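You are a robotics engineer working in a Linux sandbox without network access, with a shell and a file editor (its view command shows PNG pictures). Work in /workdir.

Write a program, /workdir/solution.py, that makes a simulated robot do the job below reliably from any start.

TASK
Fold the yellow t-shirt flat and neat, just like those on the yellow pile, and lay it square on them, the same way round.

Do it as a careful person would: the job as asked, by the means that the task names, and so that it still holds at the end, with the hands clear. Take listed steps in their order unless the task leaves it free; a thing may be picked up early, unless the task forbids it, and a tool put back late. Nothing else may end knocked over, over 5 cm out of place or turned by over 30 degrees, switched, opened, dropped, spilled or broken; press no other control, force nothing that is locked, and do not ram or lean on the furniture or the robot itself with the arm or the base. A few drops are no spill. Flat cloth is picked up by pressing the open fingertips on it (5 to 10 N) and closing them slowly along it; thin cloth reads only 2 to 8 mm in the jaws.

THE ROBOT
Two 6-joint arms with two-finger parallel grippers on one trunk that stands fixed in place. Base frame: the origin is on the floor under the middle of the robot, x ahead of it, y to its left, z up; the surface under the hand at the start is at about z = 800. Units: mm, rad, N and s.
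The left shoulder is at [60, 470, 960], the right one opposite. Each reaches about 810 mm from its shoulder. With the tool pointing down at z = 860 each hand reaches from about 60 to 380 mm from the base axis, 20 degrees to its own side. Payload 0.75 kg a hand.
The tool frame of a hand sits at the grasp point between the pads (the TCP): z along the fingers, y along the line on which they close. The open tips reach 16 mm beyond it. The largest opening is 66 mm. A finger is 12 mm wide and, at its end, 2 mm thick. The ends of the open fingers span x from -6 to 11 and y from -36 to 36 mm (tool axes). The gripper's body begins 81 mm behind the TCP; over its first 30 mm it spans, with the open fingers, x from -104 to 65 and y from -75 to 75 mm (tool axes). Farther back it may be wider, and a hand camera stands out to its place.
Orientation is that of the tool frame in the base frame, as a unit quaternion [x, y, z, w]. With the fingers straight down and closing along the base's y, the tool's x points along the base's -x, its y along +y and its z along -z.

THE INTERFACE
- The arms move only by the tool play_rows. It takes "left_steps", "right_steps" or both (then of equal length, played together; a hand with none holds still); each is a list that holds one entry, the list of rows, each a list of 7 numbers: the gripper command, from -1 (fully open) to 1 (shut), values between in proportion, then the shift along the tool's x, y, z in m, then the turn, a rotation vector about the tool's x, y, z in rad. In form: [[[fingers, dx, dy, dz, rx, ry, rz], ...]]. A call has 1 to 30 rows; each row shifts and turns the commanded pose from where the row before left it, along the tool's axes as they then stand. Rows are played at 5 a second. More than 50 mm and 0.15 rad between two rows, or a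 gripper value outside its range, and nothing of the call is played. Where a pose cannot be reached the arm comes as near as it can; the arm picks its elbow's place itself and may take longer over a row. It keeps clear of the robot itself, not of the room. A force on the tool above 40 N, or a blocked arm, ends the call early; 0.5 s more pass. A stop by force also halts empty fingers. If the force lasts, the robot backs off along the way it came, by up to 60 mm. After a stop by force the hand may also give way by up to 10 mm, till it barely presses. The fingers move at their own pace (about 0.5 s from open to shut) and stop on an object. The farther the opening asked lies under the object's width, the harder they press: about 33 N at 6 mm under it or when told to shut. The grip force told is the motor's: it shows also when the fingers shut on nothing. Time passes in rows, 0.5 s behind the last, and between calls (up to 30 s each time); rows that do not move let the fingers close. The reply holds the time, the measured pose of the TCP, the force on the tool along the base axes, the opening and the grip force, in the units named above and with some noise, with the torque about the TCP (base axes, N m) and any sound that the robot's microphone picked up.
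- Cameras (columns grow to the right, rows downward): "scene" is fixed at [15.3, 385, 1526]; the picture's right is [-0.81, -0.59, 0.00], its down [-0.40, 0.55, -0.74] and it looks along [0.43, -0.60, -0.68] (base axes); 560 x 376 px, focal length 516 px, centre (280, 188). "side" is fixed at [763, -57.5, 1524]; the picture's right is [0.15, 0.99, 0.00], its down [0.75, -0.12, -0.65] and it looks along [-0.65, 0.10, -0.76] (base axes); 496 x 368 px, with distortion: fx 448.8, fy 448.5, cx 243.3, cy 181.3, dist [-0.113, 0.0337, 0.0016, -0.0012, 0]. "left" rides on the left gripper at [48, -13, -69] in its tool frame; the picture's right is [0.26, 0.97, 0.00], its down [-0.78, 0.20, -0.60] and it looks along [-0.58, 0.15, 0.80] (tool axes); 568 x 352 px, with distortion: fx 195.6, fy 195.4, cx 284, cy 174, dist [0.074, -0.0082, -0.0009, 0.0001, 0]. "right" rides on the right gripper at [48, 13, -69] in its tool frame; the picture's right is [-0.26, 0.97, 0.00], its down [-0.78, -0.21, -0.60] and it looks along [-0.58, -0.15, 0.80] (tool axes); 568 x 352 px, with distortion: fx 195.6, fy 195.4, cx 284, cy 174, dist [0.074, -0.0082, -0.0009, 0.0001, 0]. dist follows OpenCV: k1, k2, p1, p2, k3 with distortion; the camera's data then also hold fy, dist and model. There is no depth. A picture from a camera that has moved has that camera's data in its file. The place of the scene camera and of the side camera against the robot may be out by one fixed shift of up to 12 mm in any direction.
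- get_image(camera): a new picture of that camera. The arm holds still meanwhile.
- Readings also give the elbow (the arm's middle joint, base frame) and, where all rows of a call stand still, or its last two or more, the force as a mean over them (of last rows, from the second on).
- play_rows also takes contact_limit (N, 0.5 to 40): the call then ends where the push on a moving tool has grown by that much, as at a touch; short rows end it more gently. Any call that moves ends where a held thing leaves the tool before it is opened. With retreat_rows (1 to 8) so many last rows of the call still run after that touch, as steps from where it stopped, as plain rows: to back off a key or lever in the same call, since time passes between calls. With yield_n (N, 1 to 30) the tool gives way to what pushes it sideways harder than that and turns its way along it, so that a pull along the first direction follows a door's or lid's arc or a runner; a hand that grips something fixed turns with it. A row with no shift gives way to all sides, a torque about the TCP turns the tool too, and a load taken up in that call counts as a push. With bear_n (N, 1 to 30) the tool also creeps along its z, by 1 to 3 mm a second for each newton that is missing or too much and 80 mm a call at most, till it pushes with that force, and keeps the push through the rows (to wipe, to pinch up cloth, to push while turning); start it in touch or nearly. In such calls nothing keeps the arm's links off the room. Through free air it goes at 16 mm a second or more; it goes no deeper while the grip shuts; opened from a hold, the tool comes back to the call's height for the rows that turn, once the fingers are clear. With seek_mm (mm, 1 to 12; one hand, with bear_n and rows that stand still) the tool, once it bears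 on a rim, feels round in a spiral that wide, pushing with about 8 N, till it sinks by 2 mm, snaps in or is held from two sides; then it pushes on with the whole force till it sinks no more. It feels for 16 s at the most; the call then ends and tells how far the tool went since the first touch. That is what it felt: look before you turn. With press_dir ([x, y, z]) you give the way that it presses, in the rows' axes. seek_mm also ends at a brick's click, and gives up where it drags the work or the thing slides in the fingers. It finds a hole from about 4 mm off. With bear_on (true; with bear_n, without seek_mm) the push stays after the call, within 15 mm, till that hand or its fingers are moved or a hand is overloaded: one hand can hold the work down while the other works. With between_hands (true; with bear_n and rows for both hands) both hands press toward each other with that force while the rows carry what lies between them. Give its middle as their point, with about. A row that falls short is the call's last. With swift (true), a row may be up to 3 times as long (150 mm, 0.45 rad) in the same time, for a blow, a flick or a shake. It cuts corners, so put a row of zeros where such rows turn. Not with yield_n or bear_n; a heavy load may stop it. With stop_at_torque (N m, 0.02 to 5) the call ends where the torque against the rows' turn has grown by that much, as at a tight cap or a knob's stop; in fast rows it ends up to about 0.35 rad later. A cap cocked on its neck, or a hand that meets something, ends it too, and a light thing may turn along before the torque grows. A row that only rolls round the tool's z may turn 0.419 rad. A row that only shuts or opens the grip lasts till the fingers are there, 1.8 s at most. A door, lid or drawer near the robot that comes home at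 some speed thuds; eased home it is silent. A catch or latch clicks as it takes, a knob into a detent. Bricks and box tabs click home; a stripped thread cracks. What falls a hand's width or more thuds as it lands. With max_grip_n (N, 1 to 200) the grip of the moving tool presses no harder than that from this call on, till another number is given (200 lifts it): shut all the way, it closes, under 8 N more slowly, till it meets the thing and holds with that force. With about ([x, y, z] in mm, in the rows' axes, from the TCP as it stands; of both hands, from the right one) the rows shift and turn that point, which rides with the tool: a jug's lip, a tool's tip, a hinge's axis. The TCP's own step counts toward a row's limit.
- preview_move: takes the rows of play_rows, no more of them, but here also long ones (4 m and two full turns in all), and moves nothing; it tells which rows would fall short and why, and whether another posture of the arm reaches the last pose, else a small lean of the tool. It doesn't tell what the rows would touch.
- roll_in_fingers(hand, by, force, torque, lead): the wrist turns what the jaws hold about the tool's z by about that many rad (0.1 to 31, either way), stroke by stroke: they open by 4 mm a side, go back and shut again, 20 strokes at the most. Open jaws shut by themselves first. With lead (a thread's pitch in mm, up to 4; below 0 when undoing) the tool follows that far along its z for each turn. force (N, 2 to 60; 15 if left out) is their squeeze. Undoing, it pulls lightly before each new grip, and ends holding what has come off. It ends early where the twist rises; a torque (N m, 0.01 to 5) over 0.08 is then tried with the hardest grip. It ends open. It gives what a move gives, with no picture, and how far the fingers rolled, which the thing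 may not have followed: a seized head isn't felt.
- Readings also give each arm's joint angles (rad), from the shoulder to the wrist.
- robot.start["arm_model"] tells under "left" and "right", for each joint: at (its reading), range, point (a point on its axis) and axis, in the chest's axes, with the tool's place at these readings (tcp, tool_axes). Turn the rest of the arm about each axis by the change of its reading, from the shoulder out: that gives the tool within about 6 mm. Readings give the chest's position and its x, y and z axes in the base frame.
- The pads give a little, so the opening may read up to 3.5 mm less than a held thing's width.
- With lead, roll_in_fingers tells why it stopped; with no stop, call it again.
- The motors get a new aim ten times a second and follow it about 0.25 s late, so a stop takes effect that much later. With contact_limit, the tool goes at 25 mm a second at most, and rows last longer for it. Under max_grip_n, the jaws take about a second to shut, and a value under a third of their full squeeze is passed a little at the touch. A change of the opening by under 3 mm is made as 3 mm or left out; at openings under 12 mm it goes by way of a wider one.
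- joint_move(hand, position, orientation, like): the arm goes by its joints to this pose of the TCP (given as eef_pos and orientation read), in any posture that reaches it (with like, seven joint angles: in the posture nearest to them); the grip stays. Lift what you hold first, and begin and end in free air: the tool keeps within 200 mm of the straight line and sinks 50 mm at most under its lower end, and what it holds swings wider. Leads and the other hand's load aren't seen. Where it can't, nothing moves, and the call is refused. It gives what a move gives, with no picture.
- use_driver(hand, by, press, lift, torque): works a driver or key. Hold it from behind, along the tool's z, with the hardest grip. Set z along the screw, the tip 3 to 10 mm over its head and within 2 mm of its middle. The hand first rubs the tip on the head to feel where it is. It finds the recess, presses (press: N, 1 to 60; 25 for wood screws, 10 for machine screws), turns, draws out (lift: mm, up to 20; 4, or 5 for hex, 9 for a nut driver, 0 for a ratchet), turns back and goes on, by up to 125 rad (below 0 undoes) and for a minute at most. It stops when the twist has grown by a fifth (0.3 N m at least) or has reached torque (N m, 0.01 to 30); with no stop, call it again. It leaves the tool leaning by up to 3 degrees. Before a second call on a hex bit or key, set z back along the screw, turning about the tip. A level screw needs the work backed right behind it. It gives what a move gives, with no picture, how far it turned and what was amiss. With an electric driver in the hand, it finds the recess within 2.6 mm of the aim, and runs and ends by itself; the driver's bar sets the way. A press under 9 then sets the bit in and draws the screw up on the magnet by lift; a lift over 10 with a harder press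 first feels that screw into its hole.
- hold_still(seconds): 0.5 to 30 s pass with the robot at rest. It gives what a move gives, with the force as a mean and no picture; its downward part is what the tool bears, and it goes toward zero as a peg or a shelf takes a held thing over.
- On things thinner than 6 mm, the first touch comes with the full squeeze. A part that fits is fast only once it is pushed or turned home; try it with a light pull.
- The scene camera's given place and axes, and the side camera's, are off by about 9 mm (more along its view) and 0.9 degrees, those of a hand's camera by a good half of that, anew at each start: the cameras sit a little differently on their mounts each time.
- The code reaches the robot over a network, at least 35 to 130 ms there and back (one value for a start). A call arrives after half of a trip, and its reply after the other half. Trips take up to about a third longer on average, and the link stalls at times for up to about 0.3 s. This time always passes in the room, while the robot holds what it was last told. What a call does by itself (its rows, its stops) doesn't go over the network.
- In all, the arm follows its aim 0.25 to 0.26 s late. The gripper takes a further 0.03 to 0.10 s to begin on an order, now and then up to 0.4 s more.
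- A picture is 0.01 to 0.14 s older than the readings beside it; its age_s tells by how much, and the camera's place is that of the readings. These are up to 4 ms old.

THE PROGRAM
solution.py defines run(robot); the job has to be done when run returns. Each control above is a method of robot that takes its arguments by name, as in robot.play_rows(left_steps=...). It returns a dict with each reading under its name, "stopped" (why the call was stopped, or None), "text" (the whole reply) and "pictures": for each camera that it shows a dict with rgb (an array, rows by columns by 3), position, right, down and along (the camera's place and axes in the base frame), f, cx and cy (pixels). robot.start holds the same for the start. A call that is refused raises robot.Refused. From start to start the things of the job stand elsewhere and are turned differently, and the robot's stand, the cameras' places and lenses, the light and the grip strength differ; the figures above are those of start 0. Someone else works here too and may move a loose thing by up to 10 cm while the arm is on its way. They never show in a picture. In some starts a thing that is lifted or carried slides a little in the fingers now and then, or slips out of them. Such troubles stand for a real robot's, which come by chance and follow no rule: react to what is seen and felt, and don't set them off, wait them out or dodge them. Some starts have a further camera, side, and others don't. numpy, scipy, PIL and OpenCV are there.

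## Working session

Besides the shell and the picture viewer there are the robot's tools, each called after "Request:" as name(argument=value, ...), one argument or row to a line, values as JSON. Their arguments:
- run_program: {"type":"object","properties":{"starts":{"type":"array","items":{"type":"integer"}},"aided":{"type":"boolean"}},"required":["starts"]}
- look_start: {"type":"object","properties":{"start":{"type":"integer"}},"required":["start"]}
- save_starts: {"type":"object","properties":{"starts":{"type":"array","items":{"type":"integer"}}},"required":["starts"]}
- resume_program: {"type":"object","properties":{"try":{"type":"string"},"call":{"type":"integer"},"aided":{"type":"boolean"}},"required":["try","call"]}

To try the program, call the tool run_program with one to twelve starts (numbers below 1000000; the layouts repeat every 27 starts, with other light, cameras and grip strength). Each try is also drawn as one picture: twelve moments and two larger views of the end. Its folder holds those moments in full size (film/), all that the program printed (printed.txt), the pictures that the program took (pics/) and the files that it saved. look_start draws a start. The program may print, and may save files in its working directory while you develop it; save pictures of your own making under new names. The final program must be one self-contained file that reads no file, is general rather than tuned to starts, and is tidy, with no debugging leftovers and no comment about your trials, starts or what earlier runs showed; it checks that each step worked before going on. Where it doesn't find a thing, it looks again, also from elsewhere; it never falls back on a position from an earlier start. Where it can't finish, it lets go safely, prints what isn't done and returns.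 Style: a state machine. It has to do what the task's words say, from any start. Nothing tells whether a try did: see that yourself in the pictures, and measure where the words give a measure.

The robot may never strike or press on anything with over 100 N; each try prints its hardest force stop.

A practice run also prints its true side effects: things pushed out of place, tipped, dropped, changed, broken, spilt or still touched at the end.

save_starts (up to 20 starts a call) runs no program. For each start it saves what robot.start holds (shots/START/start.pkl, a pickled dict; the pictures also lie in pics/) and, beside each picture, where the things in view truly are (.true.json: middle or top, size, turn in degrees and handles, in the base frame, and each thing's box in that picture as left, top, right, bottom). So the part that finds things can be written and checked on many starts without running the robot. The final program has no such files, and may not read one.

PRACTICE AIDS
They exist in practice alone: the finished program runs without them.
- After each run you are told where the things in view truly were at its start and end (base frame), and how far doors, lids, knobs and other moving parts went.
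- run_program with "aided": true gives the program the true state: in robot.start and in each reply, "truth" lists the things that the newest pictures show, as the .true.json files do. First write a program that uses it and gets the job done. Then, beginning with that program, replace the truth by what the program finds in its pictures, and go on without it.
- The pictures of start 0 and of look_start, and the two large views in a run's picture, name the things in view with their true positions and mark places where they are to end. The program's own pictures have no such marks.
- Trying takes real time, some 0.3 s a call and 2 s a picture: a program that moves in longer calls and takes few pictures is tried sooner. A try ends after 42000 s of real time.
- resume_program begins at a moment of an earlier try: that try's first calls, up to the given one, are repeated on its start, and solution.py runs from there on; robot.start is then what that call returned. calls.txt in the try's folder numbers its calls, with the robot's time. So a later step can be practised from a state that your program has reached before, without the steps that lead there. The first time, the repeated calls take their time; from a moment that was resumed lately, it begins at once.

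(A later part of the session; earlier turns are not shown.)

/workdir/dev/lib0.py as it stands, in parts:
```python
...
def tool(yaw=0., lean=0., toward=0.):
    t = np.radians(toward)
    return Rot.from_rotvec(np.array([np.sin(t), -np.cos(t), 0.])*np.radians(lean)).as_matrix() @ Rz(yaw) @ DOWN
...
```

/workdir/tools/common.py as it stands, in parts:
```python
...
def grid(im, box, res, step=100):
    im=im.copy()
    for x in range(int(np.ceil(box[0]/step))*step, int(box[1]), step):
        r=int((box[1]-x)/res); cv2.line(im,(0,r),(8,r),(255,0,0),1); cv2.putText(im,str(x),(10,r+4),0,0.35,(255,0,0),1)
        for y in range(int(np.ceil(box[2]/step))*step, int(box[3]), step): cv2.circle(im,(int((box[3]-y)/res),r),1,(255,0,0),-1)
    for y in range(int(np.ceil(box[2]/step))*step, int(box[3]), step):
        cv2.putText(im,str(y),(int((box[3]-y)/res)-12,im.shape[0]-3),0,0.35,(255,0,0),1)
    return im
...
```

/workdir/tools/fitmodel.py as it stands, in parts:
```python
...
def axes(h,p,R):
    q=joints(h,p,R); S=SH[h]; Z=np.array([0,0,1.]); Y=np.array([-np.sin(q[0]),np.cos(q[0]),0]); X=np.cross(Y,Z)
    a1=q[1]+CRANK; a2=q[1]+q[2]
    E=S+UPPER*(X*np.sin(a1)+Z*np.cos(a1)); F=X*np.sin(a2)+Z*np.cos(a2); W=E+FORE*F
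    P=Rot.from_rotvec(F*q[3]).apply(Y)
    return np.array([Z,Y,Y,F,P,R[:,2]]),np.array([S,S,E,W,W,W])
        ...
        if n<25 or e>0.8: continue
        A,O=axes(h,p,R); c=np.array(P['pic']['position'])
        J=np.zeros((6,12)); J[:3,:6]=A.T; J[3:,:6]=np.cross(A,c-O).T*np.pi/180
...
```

View /workdir/view/a.png

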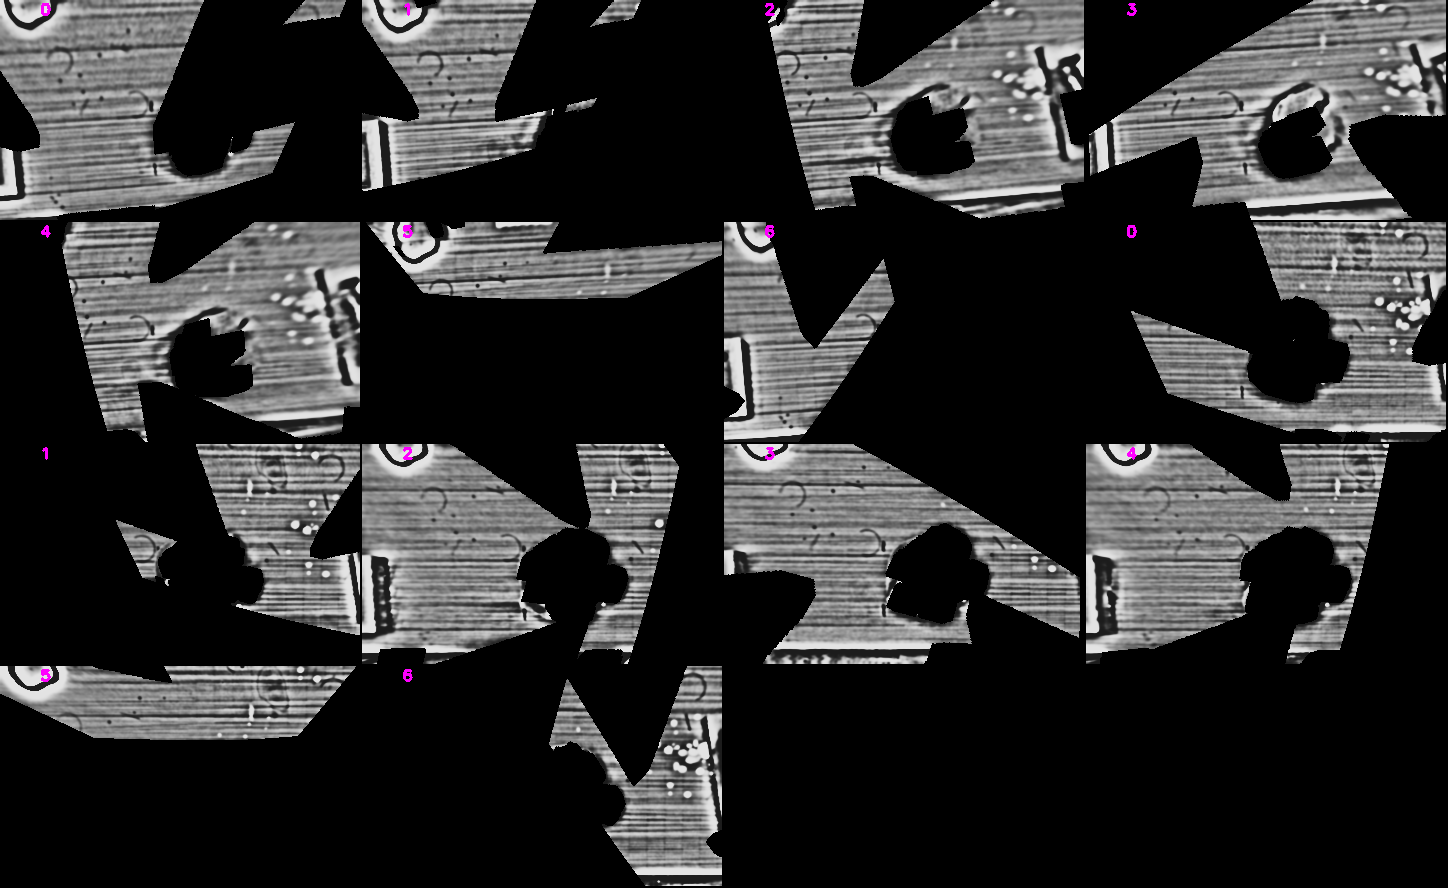

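```bash
cd /workdir; export OMP_NUM_THREADS=1; mkdir -p src; cat > src/a_geom.py <<'E'
"""Fold the yellow t-shirt and lay it on the yellow pile.

Lengths are in mm, angles in degrees unless a name says otherwise; all places are in the base frame.
"""
import cv2
import numpy as np
from scipy.optimize import least_squares
from scipy.spatial.transform import Rotation

TABLE = 800.0
HANDS = ('left', 'right')
SIDE = {'left': 1.0, 'right': -1.0}
SHOULDER = {'left': np.array([60.0, 470.0, 960.0]), 'right': np.array([60.0, -470.0, 960.0])}
UPPER_ARM, FOREARM, HAND, CRANK = 305.9, 300.0, 200.0, 0.196
JOINT_LOW = np.array([-3.0, -1.81, 0.35, -3.0, -1.8, -3.0])
JOINT_HIGH = np.array([3.0, 1.2, 3.05, 3.0, 2.17, 3.0])
UP = np.array([0.0, 0.0, 1.0])


# ---------------------------------------------------------------- geometry

def unit(v):
    return np.asarray(v, float) / max(np.linalg.norm(v), 1e-9)


def heading(v):
    return float(np.degrees(np.arctan2(v[1], v[0])))


def direction(angle):
    return np.array([np.cos(np.radians(angle)), np.sin(np.radians(angle))])


def wrap(angle, period=360.0):
    return (angle + period / 2) % period - period / 2


def turn(vector):
    return Rotation.from_rotvec(np.radians(vector)).as_matrix()


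def tool_axes(yaw, lean=0.0, toward=0.0):
    """Fingers down and closing along y, turned by yaw, then leaning their tips toward a heading."""
    x, y = direction(toward)
    return turn([y * lean, -x * lean, 0.0]) @ turn(UP * yaw) @ np.diag([-1.0, 1.0, -1.0])


def joint_angles(hand, place, axes):
    """Waist, shoulder, elbow, roll, pitch and turn (rad) for a tool pose; None if it is too far."""
    wrist = place - HAND * axes[:, 2] - SHOULDER[hand]
    waist, out = np.arctan2(wrist[1], wrist[0]), np.hypot(wrist[0], wrist[1])
    cosine = (wrist @ wrist - UPPER_ARM ** 2 - FOREARM ** 2) / (2 * UPPER_ARM * FOREARM)
    if abs(cosine) > 1:
        return None
    elbow = np.arccos(cosine)
    shoulder = np.arctan2(out, wrist[2]) - np.arctan2(FOREARM * np.sin(elbow), UPPER_ARM + FOREARM * cosine)
    m = Rotation.from_euler('ZY', [waist, shoulder + elbow]).as_matrix().T @ axes
    roll, pitch, spin = np.arctan2(m[1, 2], m[0, 2]), np.arccos(np.clip(m[2, 2], -1, 1)), np.arctan2(m[2, 1], -m[2, 0])
    if abs(roll) > np.pi / 2 + 0.6:
        roll, pitch, spin = roll - np.sign(roll) * np.pi, -pitch, spin - np.sign(spin) * np.pi
    return np.array([waist, shoulder - CRANK, elbow + CRANK, roll, pitch, spin])


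def joint_margin(hand, place, axes):
    q = joint_angles(hand, place, axes)
    return -1.0 if q is None else float(np.minimum(q - JOINT_LOW, JOINT_HIGH - q).min())


def joint_lines(hand, place, axes):
    """The direction of each joint's axis and a point on it."""
    q = joint_angles(hand, place, axes)
    if q is None:
        return np.zeros((6, 3)), np.zeros((6, 3))
    out = np.array([np.cos(q[0]), np.sin(q[0]), 0.0])
    across, base = np.cross(UP, out), SHOULDER[hand]
    elbow = base + UPPER_ARM * (out * np.sin(q[1] + CRANK) + UP * np.cos(q[1] + CRANK))
    fore = out * np.sin(q[1] + q[2]) + UP * np.cos(q[1] + q[2])
    wrist = elbow + FOREARM * fore
    pitch = Rotation.from_rotvec(fore * q[3]).apply(across)
    return np.array([UP, across, across, fore, pitch, axes[:, 2]]), np.array([base, base, elbow, wrist, wrist, wrist])


def displaced(lines, offsets, place):
    """Where joint offsets (degrees) carry a point of the hand, and how they turn the hand."""
    rotation = np.eye(3)
    for step, point in zip(turn(lines[0] * offsets[:, None])[::-1], lines[1][::-1]):
        place, rotation = point + step @ (place - point), step @ rotation
    return place, rotation


class Grid:
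    """A raster on a level plane: rows run from far to near, columns from left to right."""

    def __init__(self, near, far, right, left, step):
        self.origin, self.step = np.array([far, left], float), step
        self.shape = (int((far - near) / step), int((left - right) / step))
        self.places = self.place(np.stack(np.indices(self.shape)[::-1], -1))

    def place(self, pixel):
        return self.origin - np.asarray(pixel, float)[..., ::-1] * self.step

    def pixel(self, place):
        return ((self.origin - np.asarray(place, float)[..., :2]) / self.step)[..., ::-1]

    def read(self, image, place):
        u, v = np.moveaxis(np.rint(self.pixel(place)).astype(int), -1, 0)
        return image[np.clip(v, 0, self.shape[0] - 1), np.clip(u, 0, self.shape[1] - 1)]

    def fill(self, polygon):
        image = np.zeros(self.shape, np.uint8)
        return cv2.fillPoly(image, [np.rint(self.pixel(polygon) * 8).astype(np.int32)], 1, shift=3) > 0


def disc(radius):
    return cv2.getStructuringElement(cv2.MORPH_ELLIPSE, (2 * int(radius) + 1,) * 2)


def morph(mask, operation, radius):
    return cv2.morphologyEx(mask.astype(np.uint8), operation, disc(radius)) > 0
E
cat > src/b_view.py <<'E'


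# ---------------------------------------------------------------- cameras

class View:
    """A picture from a hand's camera, with the pose that the motors told for it."""

    def __init__(self, hand, picture, place, axes):
        self.hand, self.picture, self.tool = hand, picture, axes
        self.lines = joint_lines(hand, place, axes)
        self.told = np.array(picture['position'], float), np.column_stack([picture[k] for k in ('right', 'down', 'along')])
        self.position, self.axes = self.told
        self.rgb = np.asarray(picture['rgb'], np.float32)

    def pose(self, errors):
        """The camera's pose under six joint offsets and the turn and shift of its mount."""
        position, rotation = displaced(self.lines, errors[:6], self.told[0] + self.tool @ errors[9:])
        return position, rotation @ turn(self.tool @ errors[6:9]) @ self.told[1]

    def project(self, points):
        x, y, z = np.moveaxis((points - self.position) @ self.axes, -1, 0)
        x, y = x / np.maximum(z, 1e-3), y / np.maximum(z, 1e-3)
        seen = (z > 1) & (x * x + y * y < 3.2)
        r2 = np.minimum(x * x + y * y, 4.0)
        k1, k2, p1, p2, k3 = self.picture.get('dist', np.zeros(5))
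        k = 1 + r2 * (k1 + r2 * (k2 + r2 * k3))
        x, y = x * k + 2 * p1 * x * y + p2 * (r2 + 2 * x * x), y * k + p1 * (r2 + 2 * y * y) + 2 * p2 * x * y
        u = self.picture['cx'] + self.picture['f'] * x
        v = self.picture['cy'] + self.picture.get('fy', self.picture['f']) * y
        return u, v, seen & (u >= 1) & (u <= self.rgb.shape[1] - 2) & (v >= 1) & (v <= self.rgb.shape[0] - 2)

    def flatten(self, image, grid, height=TABLE):
        """The image as it falls on a level plane, and where it does."""
        u, v, seen = self.project(np.dstack([grid.places, np.full(grid.shape, height)]))
        u, v = (np.where(seen, w, -9).astype(np.float32) for w in (u, v))
        return cv2.remap(image.astype(np.float32), u, v, cv2.INTER_LINEAR), seen

    def rays(self, places, height=TABLE):
        return (np.column_stack([places, np.full(len(places), height)]) - self.position) @ self.axes


def landing(position, axes, rays, height=TABLE):
    rays = rays @ axes.T
    return position[:2] + rays[:, :2] * (height - position[2]) / rays[:, 2:]


class Calibration:
    """The offsets of each arm's joints and camera, found by making pictures of the bench agree."""

    SPREAD = np.array([1.0, 0.5, 0.5, 2.2, 1.8, 2.5, 0.35, 0.35, 0.35, 2.5, 2.5, 2.5])
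    GRID = Grid(250, 830, -800, 480, 2.5)
    PATCH = 13

    def __init__(self):
        self.errors = {hand: np.zeros(12) for hand in HANDS}

    def correct(self, view):
        view.position, view.axes = view.pose(self.errors[view.hand])
        return view

    def true_pose(self, hand, place, axes):
        place, rotation = displaced(joint_lines(hand, place, axes), self.errors[hand][:6], place)
        return place, rotation @ axes

    def motor_pose(self, hand, place, axes):
        place, rotation = displaced(joint_lines(hand, place, axes), -self.errors[hand][:6], place)
        return place, rotation @ axes

    def texture(self, view):
        """The bench's grain and marks seen from above, without cloth and fingers."""
        smooth = cv2.GaussianBlur(view.rgb, (0, 0), 1.5) + 2
        foreign = (smooth[..., 2] < 0.53 * smooth[..., 1]) | (smooth.max(-1) < 70)
        foreign = morph(morph(foreign, cv2.MORPH_OPEN, 3), cv2.MORPH_DILATE, 6)
        tone = np.log(view.rgb[..., 1] + 5) + np.log(view.rgb[..., 2] + 5)
        flat, seen = view.flatten(np.dstack([tone, foreign]), self.GRID)
        steep = np.linalg.norm(self.GRID.places - view.position[:2], axis=-1) < 1.7 * (view.position[2] - TABLE)
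        good = (seen & steep & (flat[..., 1] < 0.01)).astype(np.float32)
        fine, coarse = (cv2.GaussianBlur(flat[..., 0] * good, (0, 0), s) / (cv2.GaussianBlur(good, (0, 0), s) + 1e-6)
                        for s in (1.0, 5.0))
        image = (np.tanh((fine - coarse) / 0.15) * good).astype(np.float32)
        inner = cv2.erode(good, np.ones((self.PATCH + 6,) * 2), borderValue=0).astype(np.uint8)
        marks = cv2.goodFeaturesToTrack(image, 50, 0.01, 11, mask=inner, blockSize=9)
        return image, inner, np.zeros((0, 2), int) if marks is None else marks[:, 0].astype(int)

    def match(self, first, second, reach):
        """Rows of (pixel in the first, pixel in the second, sharpness along both axes)."""
        half, rows = self.PATCH, []
        source, target = np.pad(first[0], half), np.pad(second[0], half + reach)
        for u, v in first[2]:
            if not second[1][v, u]:
                continue
            score = cv2.matchTemplate(target[v:v + 2 * (half + reach) + 1, u:u + 2 * (half + reach) + 1],
                                      source[v:v + 2 * half + 1, u:u + 2 * half + 1], cv2.TM_CCOEFF_NORMED)
            _, best, _, (i, j) = cv2.minMaxLoc(score)
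            if best < 0.6 or min(i, j) == 0 or max(i, j) == 2 * reach:
                continue
            before, after = np.array([score[j, i - 1], score[j - 1, i]]), np.array([score[j, i + 1], score[j + 1, i]])
            bend = 2 * best - before - after + 1e-5
            found = np.array([u + i - reach, v + j - reach]) + (after - before) / (2 * bend)
            rows.append([u, v, *found, *np.sqrt(np.minimum(bend, 0.08) / (1.1 - best))])
        return np.array(rows).reshape(-1, 6)

    def solve(self, views):
        """Fits the offsets; returns how many marks agree afterwards."""
        agreed = 0
        for reach, scales in ((24, (15, 6, 3)), (10, (4, 2)), (4, (1.5,))):
            textures = [self.texture(self.correct(view)) for view in views]
            links = []
            for a, b in np.ndindex(len(views), len(views)):
                rows = self.match(textures[a], textures[b], reach) if a != b else []
                if len(rows):
                    links.append((a, b, views[a].rays(self.GRID.place(rows[:, :2])),
                                  views[b].rays(self.GRID.place(rows[:, 2:4])), rows[:, :3:-1]))
            if not links:
                return 0
            for scale in scales:
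                agreed = self.adjust(views, links, scale)
        for view in views:
            self.correct(view)
        return agreed

    def adjust(self, views, links, scale):
        spread = np.tile(self.SPREAD, 2)

        def gaps(x):
            poses = [view.pose(x.reshape(2, 12)[HANDS.index(view.hand)]) for view in views]
            return np.vstack([(landing(*poses[a], p) - landing(*poses[b], q)) * w for a, b, p, q, w in links])

        x = np.concatenate([self.errors[hand] for hand in HANDS])
        gap = gaps(x)
        slope = np.stack([(gaps(x + 0.01 * step) - gap) / 0.01 for step in np.eye(24)], -1)
        change = np.zeros(24)
        for _ in range(12):
            miss = np.linalg.norm(gap + slope @ change, axis=1)
            weight = 1 / (1 + (miss / scale) ** 2) / (3 * scale)
            change = np.linalg.lstsq(np.vstack([(slope * weight[:, None, None]).reshape(-1, 24), np.diag(1 / spread)]),
                                     np.concatenate([-(gap * weight[:, None]).ravel(), -x / spread]), rcond=None)[0]
        self.errors = dict(zip(HANDS, (x + change).reshape(2, 12)))
        return int((miss < 1.5).sum())
E
cat > tools/caltest.py <<'E'
import pickle,glob,sys,time
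exec(open('/workdir/src/a_geom.py').read()); exec(open('/workdir/src/b_view.py').read())
cv2.setNumThreads(1)
np.set_printoptions(precision=1,suppress=True,linewidth=200)
def load(f):
    P=pickle.load(open(f,'rb')); h=P['cam']; rep=P['rep']
    return View(h,P['pic'],np.array(rep[h+'_eef_pos']),Rotation.from_quat(rep[h+'_orientation']).as_matrix())
if __name__=='__main__':
  use=sys.argv[1].split(',')
  for d in sorted(glob.glob('runs/007_start*')):
    T=pickle.load(open(d+'/true.pk','rb'))
    V=[load(f) for u in use for f in glob.glob(f'{d}/p_{u}_*.pkl') if 'left' in f or 'right' in f]
    C=Calibration(); t=time.time(); n=C.solve(V); t=time.time()-t
    out=[]
    for f,(x,k,e) in T.items():
        if k<25 or e>0.8: continue
        v=load(f); tp=(v.position+x[3:],turn(x[:3])@v.axes); C.correct(v)
        P=v.position[:2]+v.axes[:2,2]*100+np.array([(0,0),(120,120),(120,-120),(-120,120),(-120,-120)])
        out.append(landing(*tp,v.rays(P))-P)
    out=np.array(out); e=np.sqrt((out**2).sum(-1).mean(-1))
    print(d[9:],n,'%.1fs'%t,'err',np.percentile(e,[50,100]),'mean',out.mean((0,1)),C.errors['left'][:6],C.errors['right'][:6])
    pickle.dump(C.errors,open(d+'/cal.pk','wb'))
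E
python3 tools/caltest.py cal0,cal1,cal2,cal3,cal4,cal5,cal6,pile,heap; python3 tools/caltest.py cal0,cal2,cal3,cal6
```

```text
start0 2783 6.9s err [ 6.3 10.7] mean [-1.5 -2.7] [ 0.6  0.2 -0.2 -0.4  0.5 -1. ] [ 0.1 -0.1  0.2  1.2 -1.8  4.6]
start1 2802 6.6s err [10.5 12. ] mean [-8.3 -2.3] [-1.   0.3 -0.2  3.9 -1.8  4.5] [ 0.1  0.  -0.2  0.7 -2.8  1. ]
start11 1823 6.0s err [ 3.9 11.2] mean [0.5 2.1] [ 0.4  0.1 -0.2 -1.1 -0.7 -1.9] [ 0.3  0.4 -0.4 -1.3 -0.1  2.3]
start13 1542 6.2s err [ 4.6 13.1] mean [ 2.6 -1.4] [ 1.   0.4 -0.  -1.8  0.9  3.1] [-1.2 -0.1 -0.3  3.8  1.4  0.5]
start14 2409 5.9s err [ 6.1 17.4] mean [2.2 6.7] [-1.5  0.1 -0.2  1.1 -2.4  0. ] [-0.3  0.2 -0.  -1.7  1.8 -0. ]
start2 2737 6.6s err [ 6.7 11.8] mean [-2.9 -3.9] [-1.2  0.   0.1  4.7  0.3 -2.7] [ 0.6 -0.1 -0.1 -0.  -1.7  0.6]
start4 2627 6.2s err [ 6.4 12. ] mean [-2.3  4.7] [ 0.   0.1 -0.2 -1.2 -1.6 -2. ] [ 0.8  0.3 -0.1 -3.8 -0.5 -1.2]
start5 2180 4.2s err [48.2 51. ] mean [  2.8 -46.2] [ 0.2  0.1 -0.4 -2.2 -0.7  4.7] [-0.8 -0.2  0.2  0.7  1.9  0. ]
start6 2635 3.9s err [3.6 9.8] mean [ 0.1 -1.9] [-1.3  0.2 -0.4  3.4 -0.4 -2.7] [-0.9 -0.1 -0.2  2.1  0.8  1.3]
start7 2230 3.7s err [ 6.6 14.8] mean [2. 4.] [ 0.8  0.1 -0.2 -3.  -0.1  1.1] [-0.7 -0.  -0.   1.3  1.  -1.5]
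start8 2440 4.0s err [ 4.3 10.9] mean [2.5 0.4] [ 0.5 -0.  -0.2 -1.8 -0.  -3.1] [-0.4 -0.1 -0.1  0.7  1.2  0.1]
start9 2138 3.9s err [6.5 9.2] mean [1.9 0.5] [ 0.7  0.3 -0.4 -2.4  0.8 -4.6] [-0.8 -0.2  0.2  1.8  1.1  2.9]
start0 764 2.5s err [ 6.5 10.1] mean [-0.9 -3.1] [ 0.8 -0.1 -0.1 -0.6  0.7 -1. ] [-0.  -0.  -0.1  1.5 -1.5  4.5]
start1 602 2.4s err [12.3 16.4] mean [-9.7 -4.5] [-0.9  0.2  0.1  3.9 -1.8  4.2] [ 0.2 -0.2 -0.3  0.8 -2.9  0.4]
start11 523 2.1s err [ 4.7 14. ] mean [2.3 4.2] [ 0.5  0.3  0.  -1.5 -1.1 -2. ] [ 0.3  0.3  0.2 -1.3 -0.4  2.3]
start13 407 2.0s err [ 9.2 19.3] mean [ 2.2 -4.2] [ 1.1  0.4  0.3 -1.9  1.   2.6] [-0.9 -0.2 -0.1  3.9  1.2  0.1]
start14 637 2.1s err [ 6.7 20.3] mean [3.  7.2] [-1.1 -0.5 -0.4  0.7 -1.8  0.5] [-0.1  0.5  0.4 -1.9  1.3  0.3]
start2 710 2.2s err [ 5.6 10.4] mean [-2.8 -3.4] [-0.9 -0.1 -0.   4.4  0.4 -2.3] [ 0.5 -0.1 -0.1  0.1 -1.5  0.6]
start4 566 2.1s err [ 7.1 13.2] mean [-2.4  1.7] [-0.3  0.2 -0.  -0.3 -1.6 -2.5] [ 0.9  0.5  0.1 -3.9 -1.3 -1.1]
start5 498 2.0s err [50.9 53.3] mean [  5.4 -48.3] [ 0.2 -0.3 -0.2 -2.2 -0.3  4. ] [-0.4 -0.1  0.1  0.7  1.9 -0.1]
start6 641 2.2s err [ 6.9 15. ] mean [-0.6 -5.3] [-1.  -0.2 -0.2  3.2  0.  -2.6] [-0.8  0.  -0.1  2.4  0.4  0.8]
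start7 514 2.1s err [ 6.4 21.2] mean [4.4 2.6] [ 0.5 -0.   0.  -2.8  0.1  0.4] [-0.5 -0.3 -0.1  1.4  1.2 -1.6]
start8 615 2.0s err [ 6.6 12.2] mean [ 3.8 -0. ] [ 0.6 -0.2 -0.1 -2.   0.1 -3.1] [-0.4 -0.3 -0.1  0.9  1.4  0. ]
start9 624 2.1s err [ 8.5 10.7] mean [ 0.9 -2. ] [ 0.9 -0.2 -0.1 -2.6  1.1 -4.6] [-0.9 -0.1  0.   2.2  1.   2.4]
```

```bash
cd /workdir; export OMP_NUM_THREADS=1; cat > tools/calsag.py <<'E'
__name__='x'; exec(open('/workdir/tools/caltest.py').read())
S=[]
def tau(v):
    A,O=v.lines; c=v.told[0]; R=v.tool
    W=O[3]; E=O[2]; Sh=O[0]; ms=[((Sh+E)/2,.8,2),((E+W)/2,.6,3),(W+R[:,2]*80,.7,6),(c,.1,6)]
    return np.array([sum(m*A[j]@np.cross(q-O[j],[0,0,-9.81e-3]) for q,m,k in ms if j<k) for j in range(6)])
for d in sorted(glob.glob('runs/007_start*')):
    F=[f for u in 'cal0,cal1,cal2,cal3,cal4,cal5,cal6,pile,heap'.split(',') for f in glob.glob(f'{d}/p_{u}_*.pkl') if 'left' in f or 'right' in f]
    V=[load(f) for f in F]; C=Calibration(); C.errors=pickle.load(open(d+'/cal.pk','rb'))
    tex=[C.texture(C.correct(v)) for v in V]; L=[]
    for a,b in np.ndindex(len(V),len(V)):
        r=C.match(tex[a],tex[b],5) if a!=b else []
        if len(r): L.append((a,b,V[a].rays(C.GRID.place(r[:,:2])),V[b].rays(C.GRID.place(r[:,2:4])),r[:,:3:-1]))
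    poses=[[v.pose(C.errors[v.hand]+e) for e in np.r_[np.zeros((1,12)),np.eye(12)*.01]] for v in V]
    G=[];J=[];ids=[];Wt=[]
    for a,b,p,q,w in L:
        la=np.array([landing(*P,p) for P in poses[a]]); lb=np.array([landing(*P,q) for P in poses[b]])
        j=np.zeros((len(p),2,len(V),12)); j[:,:,a]=np.moveaxis(la[1:]-la[0],0,-1)/.01; j[:,:,b]=-np.moveaxis(lb[1:]-lb[0],0,-1)/.01
        G.append(la[0]-lb[0]); J.append(j); Wt.append(w); ids+=[(a,b)]*len(p)
    S.append(dict(d=d,F=F,G=np.vstack(G),J=np.vstack(J).astype(np.float32),W=np.vstack(Wt),ids=np.array(ids),h=[HANDS.index(v.hand) for v in V],tau=np.array([tau(v) for v in V]),x=np.r_[C.errors['left'],C.errors['right']]))
pickle.dump(S,open('/tmp/S.pk','wb'))
E
python3 tools/calsag.py; cat > /tmp/s2.py <<'E'
import pickle,numpy as np
np.set_printoptions(precision=2,suppress=True,linewidth=200)
S=pickle.load(open('/tmp/S.pk','rb')); SP=np.tile([1.0, 0.5, 0.5, 2.2, 1.8, 2.5, 0.35, 0.35, 0.35, 2.5, 2.5, 2.5],2)
print(S[0]['tau'][::2])
for mode in ('none','sag','lash','both'):
    n=len(S)*24+12; x=np.zeros(n); As=[]
    for k,s in enumerate(S):
        h=np.array(s['h']); J=s['J']
        A=np.concatenate([J[:,:,h==0].sum(2),J[:,:,h==1].sum(2),(J[...,:6]*s['tau']).sum(2)*(mode in('sag','both')),(J[...,:6]*np.tanh(s['tau']/.02)).sum(2)*(mode in('lash','both'))],-1); As.append(A)
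    for it in range(8):
        H=np.zeros((n,n)); g=np.zeros(n); R=[]
        for k,(s,A) in enumerate(zip(S,As)):
            i=np.r_[k*24:k*24+24,n-12:n]; r=s['G']+A@x[i]; R.append(r); m=np.linalg.norm(r*s['W'],axis=1); w=s['W']/(1+(m/1.5)**2)[:,None]/6
            Aw=(A*w[...,None]).reshape(-1,36); H[np.ix_(i,i)]+=Aw.T@Aw; g[i]-=Aw.T@(s['G']*w).ravel()
            H[i[:24],i[:24]]+=1/SP**2; g[i[:24]]-=s['x']/SP**2
        H[range(n-12,n),range(n-12,n)]+=.1; x=np.linalg.solve(H,g)
    e=np.concatenate([np.linalg.norm(r,axis=1) for r in R]); X=x[:-12].reshape(-1,24)+[s['x'] for s in S]
    print(mode,np.percentile(e,[25,50,75]),'shared',x[-12:],'\n   mean',X.reshape(-1,12).mean(0),'\n   std',X.reshape(-1,12).std(0))
    print('   ',[(u,round(float(np.median(np.concatenate([np.linalg.norm(r[np.isin(s['ids'],[i for i,f in enumerate(s['F']) if u in f]).any(1)],axis=1) for r,s in zip(R,S)]))),1)) for u in 'cal0,cal1,cal2,cal3,cal4,cal5,cal6,pile,heap'.split(',')])
E
python3 /tmp/s2.py
```

```text
[[ 0.    5.1   3.   -0.04 -0.02 -0.  ]
 [ 0.    6.28  3.21  0.04 -0.03  0.  ]
 [ 0.    6.28  3.17  0.02 -0.04 -0.  ]
 [ 0.    4.77  3.35 -0.04  0.34 -0.02]
 [ 0.    5.76  3.32 -0.03  0.09 -0.01]
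 [ 0.    7.24  3.51 -0.03  0.36 -0.01]
 [ 0.    4.9   3.23 -0.05 -0.    0.  ]
 [ 0.    3.72  3.18 -0.01 -0.05 -0.  ]]
none [0.63 1.2  2.51] shared [0. 0. 0. 0. 0. 0. 0. 0. 0. 0. 0. 0.] 
   mean [-0.12  0.03 -0.09  0.18 -0.14  0.25 -0.05 -0.01 -0.    0.13  0.61 -0.94] 
   std [0.75 0.19 0.14 2.26 1.26 2.47 0.23 0.21 0.06 4.12 2.93 3.53]
    [('cal0', 1.1), ('cal1', 1.1), ('cal2', 1.1), ('cal3', 1.2), ('cal4', 1.2), ('cal5', 1.3), ('cal6', 1.6), ('pile', 1.7), ('heap', 1.0)]
sag [0.63 1.18 2.4 ] shared [ 0.    0.01 -0.08  0.09  0.26  0.07  0.    0.    0.    0.    0.    0.  ] 
   mean [-0.15 -0.    0.03  0.19 -0.11  0.25 -0.05  0.01 -0.    0.07  0.64 -0.41] 
   std [0.76 0.2  0.16 2.26 1.26 2.47 0.23 0.22 0.06 4.16 2.97 3.5 ]
    [('cal0', 1.1), ('cal1', 1.1), ('cal2', 1.1), ('cal3', 1.2), ('cal4', 1.1), ('cal5', 1.2), ('cal6', 1.6), ('pile', 1.7), ('heap', 1.1)]
lash [0.63 1.18 2.46] shared [ 0.    0.    0.    0.    0.    0.    0.    0.15 -0.27 -0.02 -0.   -0.03] 
   mean [-0.14  0.   -0.    0.18 -0.08  0.24 -0.05 -0.02 -0.    0.01  0.61 -0.93] 
   std [0.76 0.19 0.15 2.26 1.27 2.48 0.23 0.21 0.06 4.15 2.96 3.58]
    [('cal0', 1.1), ('cal1', 1.1), ('cal2', 1.1), ('cal3', 1.2), ('cal4', 1.1), ('cal5', 1.3), ('cal6', 1.6), ('pile', 1.7), ('heap', 1.0)]
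both [0.61 1.15 2.36] shared [ 0.    0.02 -0.19  0.75  0.53  0.7   0.   -0.29  0.86 -0.   -0.03 -0.  ] 
   mean [-0.14 -0.    0.    0.19 -0.39  0.25 -0.05  0.03 -0.    0.13  0.65 -0.44] 
   std [0.75 0.21 0.16 2.26 1.25 2.49 0.23 0.21 0.06 4.16 2.96 3.43]
    [('cal0', 1.1), ('cal1', 1.1), ('cal2', 1.1), ('cal3', 1.2), ('cal4', 1.1), ('cal5', 1.2), ('cal6', 1.6), ('pile', 1.7), ('heap', 1.0)]
```

```bash
cd /workdir; export OMP_NUM_THREADS=1; cat > /tmp/s3.py <<'E'
__name__='x'; exec(open('/workdir/tools/caltest.py').read())
ims=[]
for d in sorted(glob.glob('runs/007_start*')):
    C=Calibration(); C.errors=pickle.load(open(d+'/cal.pk','rb'))
    for h in HANDS:
        f=f'{d}/p_cal1_{h}.pkl'; v=C.correct(load(f)); rep=pickle.load(open(f,'rb'))['rep']
        p,R=C.true_pose(h,np.array(rep[h+'_eef_pos']),v.tool)
        T=np.array([[x,y,16] for x in (-6,6) for y in (-33,33)])@R.T+p
        u,w,_=v.project(T); im=cv2.resize(np.clip((v.rgb/255)**.6*255,0,255).astype(np.uint8)[...,::-1],None,fx=1.5,fy=1.5)
        for a,b in zip(u,w): cv2.circle(im,(int(a*1.5),int(b*1.5)),2,(0,0,255),-1)
        ims.append(im[130:330,260:600])
ims=ims[:20]
cv2.imwrite('view/a.png',np.vstack([np.hstack(ims[i:i+4]) for i in range(0,20,4)]))
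E
python3 /tmp/s3.py
```

```text
(no output)
```

View /workdir/view/a.png

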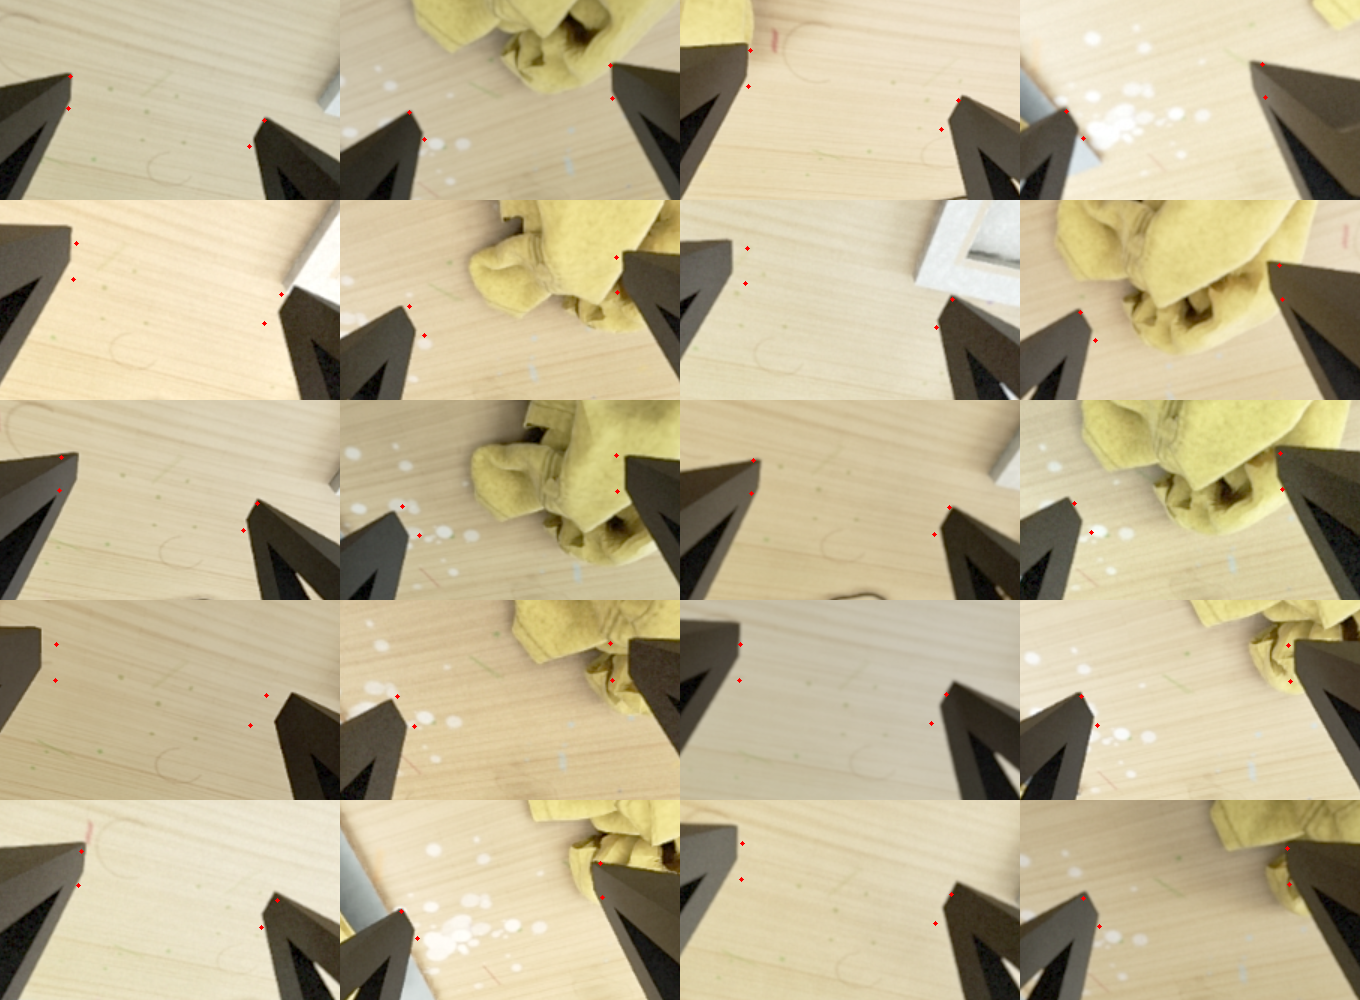

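```bash
cd /workdir; export OMP_NUM_THREADS=1
sed -i 's/0.35, 0.35, 0.35, 2.5, 2.5, 2.5\])/0.35, 0.35, 0.35, 3.0, 3.0, 3.0])/' src/b_view.py
cat > /tmp/s4.py <<'E'
__name__='x'; exec(open('/workdir/tools/caltest.py').read())
import json
np.set_printoptions(precision=2)
G=Grid(200,850,-420,420,2.)
ims=[]
for st in range(27):
    S=pickle.load(open(f'shots/{st}/start.pkl','rb')); T=None
    for c in S['pictures']:
        for t in json.load(open(f'shots/{st}/pics/000_{c}.true.json'))['things']:
            if t['name']=='yellow t-shirt': T=t
    print(st,T and (np.array(T['centre'],int),np.array(T['own_corners'][2],int)),end=' | ')
for d in sorted(glob.glob('runs/007_start*')):
    C=Calibration(); C.errors=pickle.load(open(d+'/cal.pk','rb'))
    for h in HANDS:
        v=C.correct(load(f'{d}/p_cal3_{h}.pkl')); L=np.log(cv2.GaussianBlur(v.rgb,(0,0),.8)+8)
        f,seen=v.flatten(L,G); m=seen&(f.max(-1)>np.log(70))&(G.places[...,0]>390)&(G.places[...,0]<720)&(abs(G.places[...,1])<330)
        a=(f[...,0]-f[...,1])[m]; b=(f[...,1]-f[...,2])[m]
        H=np.histogram2d(b,a,bins=(150,130),range=((0,1.5),(-.15,.5)))[0]
        im=cv2.resize((np.log1p(H)/np.log(300)*255).clip(0,255).astype(np.uint8),None,fx=1.5,fy=1.5); ims.append(im); im[:,0]=128
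cv2.imwrite('view/a.png',np.vstack([np.hstack(ims[i:i+8]) for i in range(0,24,8)]))
E
python3 /tmp/s4.py
```

```text
0 (array([ 436, -144,  832]), array([ 427, -250,  804])) | 1 (array([471,  54, 832]), array([479, -53, 804])) | 2 (array([ 487, -161,  832]), array([ 456, -263,  804])) | 3 (array([ 624, -256,  832]), array([ 604, -361,  804])) | 4 (array([487, -83, 832]), array([ 482, -190,  804])) | 5 (array([454, -85, 832]), array([ 429, -188,  804])) | 6 (array([474, -53, 832]), array([ 423, -146,  804])) | 7 (array([483, -59, 832]), array([ 453, -162,  804])) | 8 (array([ 458, -162,  832]), array([ 433, -265,  804])) | 9 (array([521, -68, 832]), array([ 525, -174,  804])) | 10 (array([ 487, -157,  832]), array([ 449, -257,  804])) | 11 (array([ 498, -142,  832]), array([ 532, -244,  804])) | 12 (array([510, -56, 832]), array([ 512, -163,  804])) | 13 (array([ 481, -196,  832]), array([ 435, -292,  804])) | 14 (array([ 519, -148,  832]), array([ 520, -255,  804])) | 15 (array([ 493, -157,  832]), array([ 484, -264,  804])) | 16 (array([ 481, -172,  832]), array([ 485, -278,  804])) | 17 (array([ 467, -202,  832]), array([ 435, -303,  804])) | 18 (array([ 557, -201,  832]), array([ 590, -302,  804])) | 19 (array([ 493, -216,  832]), array([ 461, -318,  804])) | 20 (array([449, -95, 832]), array([ 395, -187,  804])) | 21 (array([437, -98, 832]), array([ 422, -204,  804])) | 22 (array([ 476, -219,  832]), array([ 452, -323,  804])) | 23 (array([ 458, -274,  832]), array([ 420, -374,  804])) | 24 (array([ 481, -132,  832]), array([ 467, -237,  804])) | 25 (array([ 472, -147,  832]), array([ 482, -254,  804])) | 26 (array([510, -24, 832]), array([ 493, -130,  804])) | 
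```

View /workdir/view/a.png

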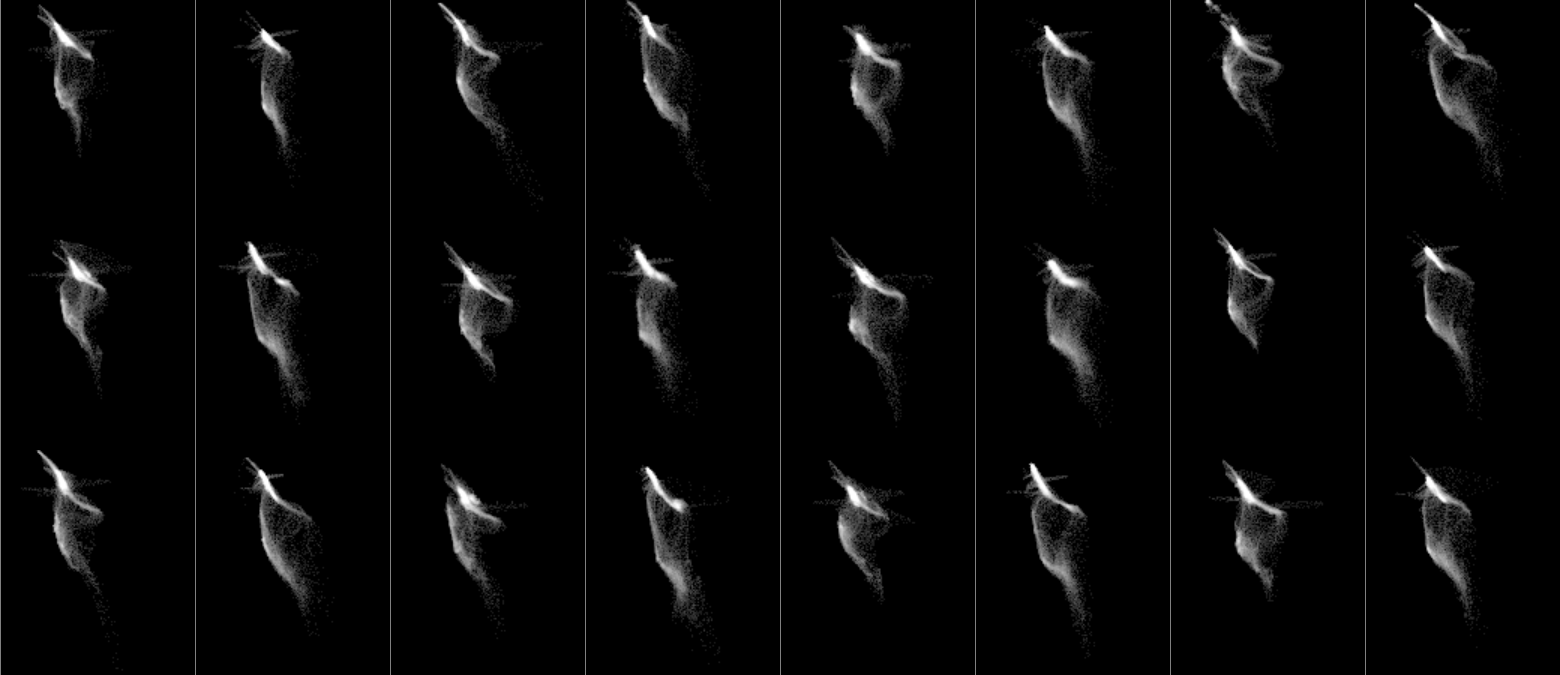

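```bash
cd /workdir; export OMP_NUM_THREADS=1; cat > /tmp/s5.py <<'E'
__name__='x'; exec(open('/workdir/tools/caltest.py').read())
import itertools
h='right'; free=None
for d in sorted(glob.glob('runs/007_start*')):
    m=np.max([load(f'{d}/p_cal{k}_{h}.pkl').rgb.max(-1) for k in range(7)],0)<95
    free=m*1. if free is None else free+m
fing=morph(free>3,cv2.MORPH_DILATE,5)
v=load(f'runs/007_start0/p_cal1_{h}.pkl'); rep=pickle.load(open(f'runs/007_start0/p_cal1_{h}.pkl','rb'))['rep']
cp=v.tool.T@(v.position-rep[h+'_eef_pos']); cR=v.tool.T@v.axes
G=Grid(270,780,-320,320,20.); P=np.dstack([G.places,np.full(G.shape,800.)]); res=[]
for x,y,z,yaw,lean in itertools.product((300,350,400,450,500),(-140,-200,-260),(1050,1100,1150,1200,1250),(-90,-45,0,45,90,135,180),(0,10,20,30,40)):
    p=np.array([x,y,z],float); R=tool_axes(yaw,lean,heading(p-SHOULDER[h]))
    if joint_margin(h,p,R)<.1: continue
    v.position=p+R@cp; v.axes=R@cR
    u,w,s=v.project(P); s&=~fing[np.clip(w.astype(int),0,351),np.clip(u.astype(int),0,567)]
    d=P-v.position; D=np.linalg.norm(d,axis=-1); c=-d[...,2]/D
    q=np.where(s,D/195/c,99); both=np.minimum(q,q[:,::-1])
    res.append((yaw,np.minimum(both,8).mean()+.4*np.minimum(q,8).mean(),(both<99).mean(),s.mean(),x,y,z,lean))
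for yaw in (-90,-45,0,45,90,135,180):
    for r in sorted(r for r in res if r[0]==yaw)[:3]: print(np.round(r,2).tolist())
E
python3 /tmp/s5.py
```

```text
[-90.0, 5.33, 0.96, 0.79, 400.0, -140.0, 1250.0, 40.0]
[-90.0, 5.35, 0.91, 0.69, 450.0, -140.0, 1200.0, 40.0]
[-90.0, 5.36, 0.92, 0.72, 400.0, -140.0, 1200.0, 40.0]
[-45.0, 5.42, 0.96, 0.59, 400.0, -140.0, 1200.0, 20.0]
[-45.0, 5.43, 0.94, 0.55, 400.0, -140.0, 1150.0, 20.0]
[-45.0, 5.47, 0.92, 0.6, 400.0, -140.0, 1150.0, 30.0]
[0.0, 5.4, 0.96, 0.66, 350.0, -140.0, 1100.0, 10.0]
[0.0, 5.42, 0.96, 0.7, 350.0, -140.0, 1150.0, 10.0]
[0.0, 5.47, 0.97, 0.73, 350.0, -140.0, 1200.0, 10.0]
[45.0, 5.41, 0.95, 0.75, 400.0, -140.0, 1150.0, 10.0]
[45.0, 5.43, 0.9, 0.62, 450.0, -140.0, 1050.0, 0.0]
[45.0, 5.43, 0.92, 0.67, 450.0, -140.0, 1100.0, 10.0]
[90.0, 5.15, 0.91, 0.82, 450.0, -200.0, 1100.0, 0.0]
[90.0, 5.16, 0.93, 0.85, 400.0, -200.0, 1150.0, 0.0]
[90.0, 5.19, 0.92, 0.82, 400.0, -200.0, 1100.0, 0.0]
[135.0, 5.36, 0.93, 0.77, 500.0, -260.0, 1150.0, 10.0]
[135.0, 5.39, 0.9, 0.69, 500.0, -260.0, 1100.0, 0.0]
[135.0, 5.41, 0.92, 0.73, 500.0, -260.0, 1100.0, 10.0]
[180.0, 4.95, 0.95, 0.74, 500.0, -260.0, 1100.0, 40.0]
[180.0, 4.98, 0.96, 0.72, 500.0, -260.0, 1050.0, 40.0]
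[180.0, 5.0, 0.98, 0.78, 500.0, -260.0, 1150.0, 30.0]
```

```bash
cd /workdir; export OMP_NUM_THREADS=1; sed -i '/^G=Grid/,$d' /tmp/s5.py; cat >> /tmp/s5.py <<'E'
G=Grid(270,770,-300,300,15.); P=np.dstack([G.places,np.full(G.shape,800.)]); Q=[];A=[]
for x,y,z,yaw,lean in itertools.product((300,340,380,420,460),(-130,-170,-210,-260),(1100,1150,1200,1250),(-30,0,30,60,90),(0,10,20,30)):
    p=np.array([x,y,z],float); R=tool_axes(yaw,lean,heading(p-SHOULDER[h]))
    if joint_margin(h,p,R)<.12: continue
    v.position=p+R@cp; v.axes=R@cR
    u,w,s=v.project(P); s&=~fing[np.clip(w.astype(int),0,351),np.clip(u.astype(int),0,567)]
    d=P-v.position; D=np.linalg.norm(d,axis=-1); c=-d[...,2]/D
    Q.append(np.where(s,D/195/c,25)); A.append((x,y,z,yaw,lean))
Q=np.array(Q,np.float32); M=Q[:,:,::-1]
best=[]
for i in range(len(Q)):
    lo=np.minimum(Q[i],M); sc=lo.mean((1,2))+.03*np.maximum(Q[i],M).mean((1,2)); j=sc.argmin(); best.append((sc[j],(lo[j]<25).mean(),(np.maximum(Q[i],M[j])<25).mean(),A[i],A[j],i,j))
best.sort()
for b in best[:12]: print(b)
print('sym'); sym=sorted((np.minimum(Q[i],M[i]).mean(),(np.minimum(Q[i],M[i])<25).mean(),A[i],i) for i in range(len(Q)))
for b in sym[:8]: print(b)
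lo=np.minimum(Q[best[0][5]],M[best[0][6]])
sec=sorted((np.minimum(np.minimum(Q[i],M[i]),lo).mean()+.1*np.minimum(Q[i],M[i]).mean(),A[i]) for i in range(len(Q)))
print(sec[:5])
print('\n'.join(''.join('#' if a>=25 else str(min(9,int(a))) for a in r) for r in lo))
E
python3 /tmp/s5.py
```

```text
(np.float32(3.5564508), np.float64(0.9954545454545455), np.float64(0.5424242424242425), (380, -170, 1150, 30, 0), (420, -210, 1100, 90, 0), 588, np.int64(846))
(np.float32(3.5564508), np.float64(0.9954545454545455), np.float64(0.5424242424242425), (420, -210, 1100, 90, 0), (380, -170, 1150, 30, 0), 846, np.int64(588))
(np.float32(3.5602558), np.float64(0.9992424242424243), np.float64(0.5537878787878788), (380, -210, 1150, 90, 0), (380, -170, 1150, 30, 0), 656, np.int64(588))
(np.float32(3.5815704), np.float64(1.0), np.float64(0.5734848484848485), (420, -260, 1150, 90, 0), (380, -170, 1150, 30, 0), 916, np.int64(588))
(np.float32(3.6107693), np.float64(0.9992424242424243), np.float64(0.5333333333333333), (380, -170, 1100, 30, 0), (420, -260, 1150, 90, 0), 568, np.int64(916))
(np.float32(3.6197412), np.float64(0.996969696969697), np.float64(0.40454545454545454), (340, -210, 1150, 90, 0), (420, -130, 1100, -30, 30), 416, np.int64(752))
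(np.float32(3.6197417), np.float64(0.996969696969697), np.float64(0.40454545454545454), (420, -130, 1100, -30, 30), (340, -210, 1150, 90, 0), 752, np.int64(416))
(np.float32(3.624129), np.float64(0.9946969696969697), np.float64(0.3553030303030303), (460, -130, 1150, -30, 20), (340, -210, 1150, 90, 0), 960, np.int64(416))
(np.float32(3.6380167), np.float64(0.9962121212121212), np.float64(0.4825757575757576), (340, -210, 1100, 90, 0), (380, -130, 1150, -30, 30), 396, np.int64(532))
(np.float32(3.6380167), np.float64(0.9962121212121212), np.float64(0.4825757575757576), (380, -130, 1150, -30, 30), (340, -210, 1100, 90, 0), 532, np.int64(396))
(np.float32(3.6398816), np.float64(0.9924242424242424), np.float64(0.5265151515151515), (380, -130, 1100, 30, 0), (420, -210, 1100, 90, 0), 518, np.int64(846))
(np.float32(3.64387), np.float64(0.9984848484848485), np.float64(0.531060606060606), (340, -210, 1150, 30, 0), (380, -210, 1150, 90, 0), 408, np.int64(656))
sym
(np.float32(3.4840257), np.float64(1.0), (300, -130, 1150, 0, 10), 25)
(np.float32(3.5801103), np.float64(1.0), (300, -130, 1200, 0, 10), 43)
(np.float32(3.6007035), np.float64(0.9939393939393939), (340, -210, 1150, 90, 10), 417)
(np.float32(3.603688), np.float64(0.9924242424242424), (300, -130, 1100, 0, 10), 5)
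(np.float32(3.6050072), np.float64(1.0), (340, -210, 1200, 90, 10), 432)
(np.float32(3.6120214), np.float64(0.9984848484848485), (340, -170, 1100, 90, 10), 332)
(np.float32(3.6249075), np.float64(0.9984848484848485), (340, -130, 1200, 30, 10), 301)
(np.float32(3.6414883), np.float64(0.9924242424242424), (380, -210, 1200, 90, 10), 672)
[(np.float32(3.1344292), (380, -130, 1100, 90, 0)), (np.float32(3.142561), (420, -170, 1100, 90, 0)), (np.float32(3.1765213), (460, -210, 1100, 90, 0)), (np.float32(3.1954281), (460, -260, 1100, 90, 0)), (np.float32(3.1968155), (460, -170, 1100, 90, 10))]
3333333333334445555444444444444444444778
3333333333333345544444444444444444444777
3333333333333334444444444444444444444777
3333333333333334444444444444444444444777
3333333333333344444444444433333333333777
3333333333333344444444433333333333333677
2222222333333344444443333333333333333677
2222222222333344444333333333333333333667
2222222222223444443333333333333333333667
2222222222222444333333333333333333333666
2222222222222443333333333333333333333366
2222222222222233333333333333333333333333
2222222222222222233333333333322222222333
2222222222222222223333333322222222222222
2222222222222222223333332222222222222222
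2222222222222222222333222222222222222222
2222222222222222222332222222222222222222
2222222222222222222222222222222222222222
2222222222222222222232222222222222222222
1111112222222222222232222222222222222222
1111111222222222222222222222222222222222
1111111122222222222222222222222222222222
1111111122222222222222222222222222222222
#111111122222222222222222222222222222222
#111111122222222222222222222222222222222
#111111122222222222222222222222222222222
5111111122222222222222222222222222222222
5411111122222222222222222222222222222222
5411111222222222222222222222222222222222
5411112222222232222222222222222222222226
5411222222222232222222222222222222225566
5442222222222232222222222222222245555566
5442222222222232222222222222###445555566
```

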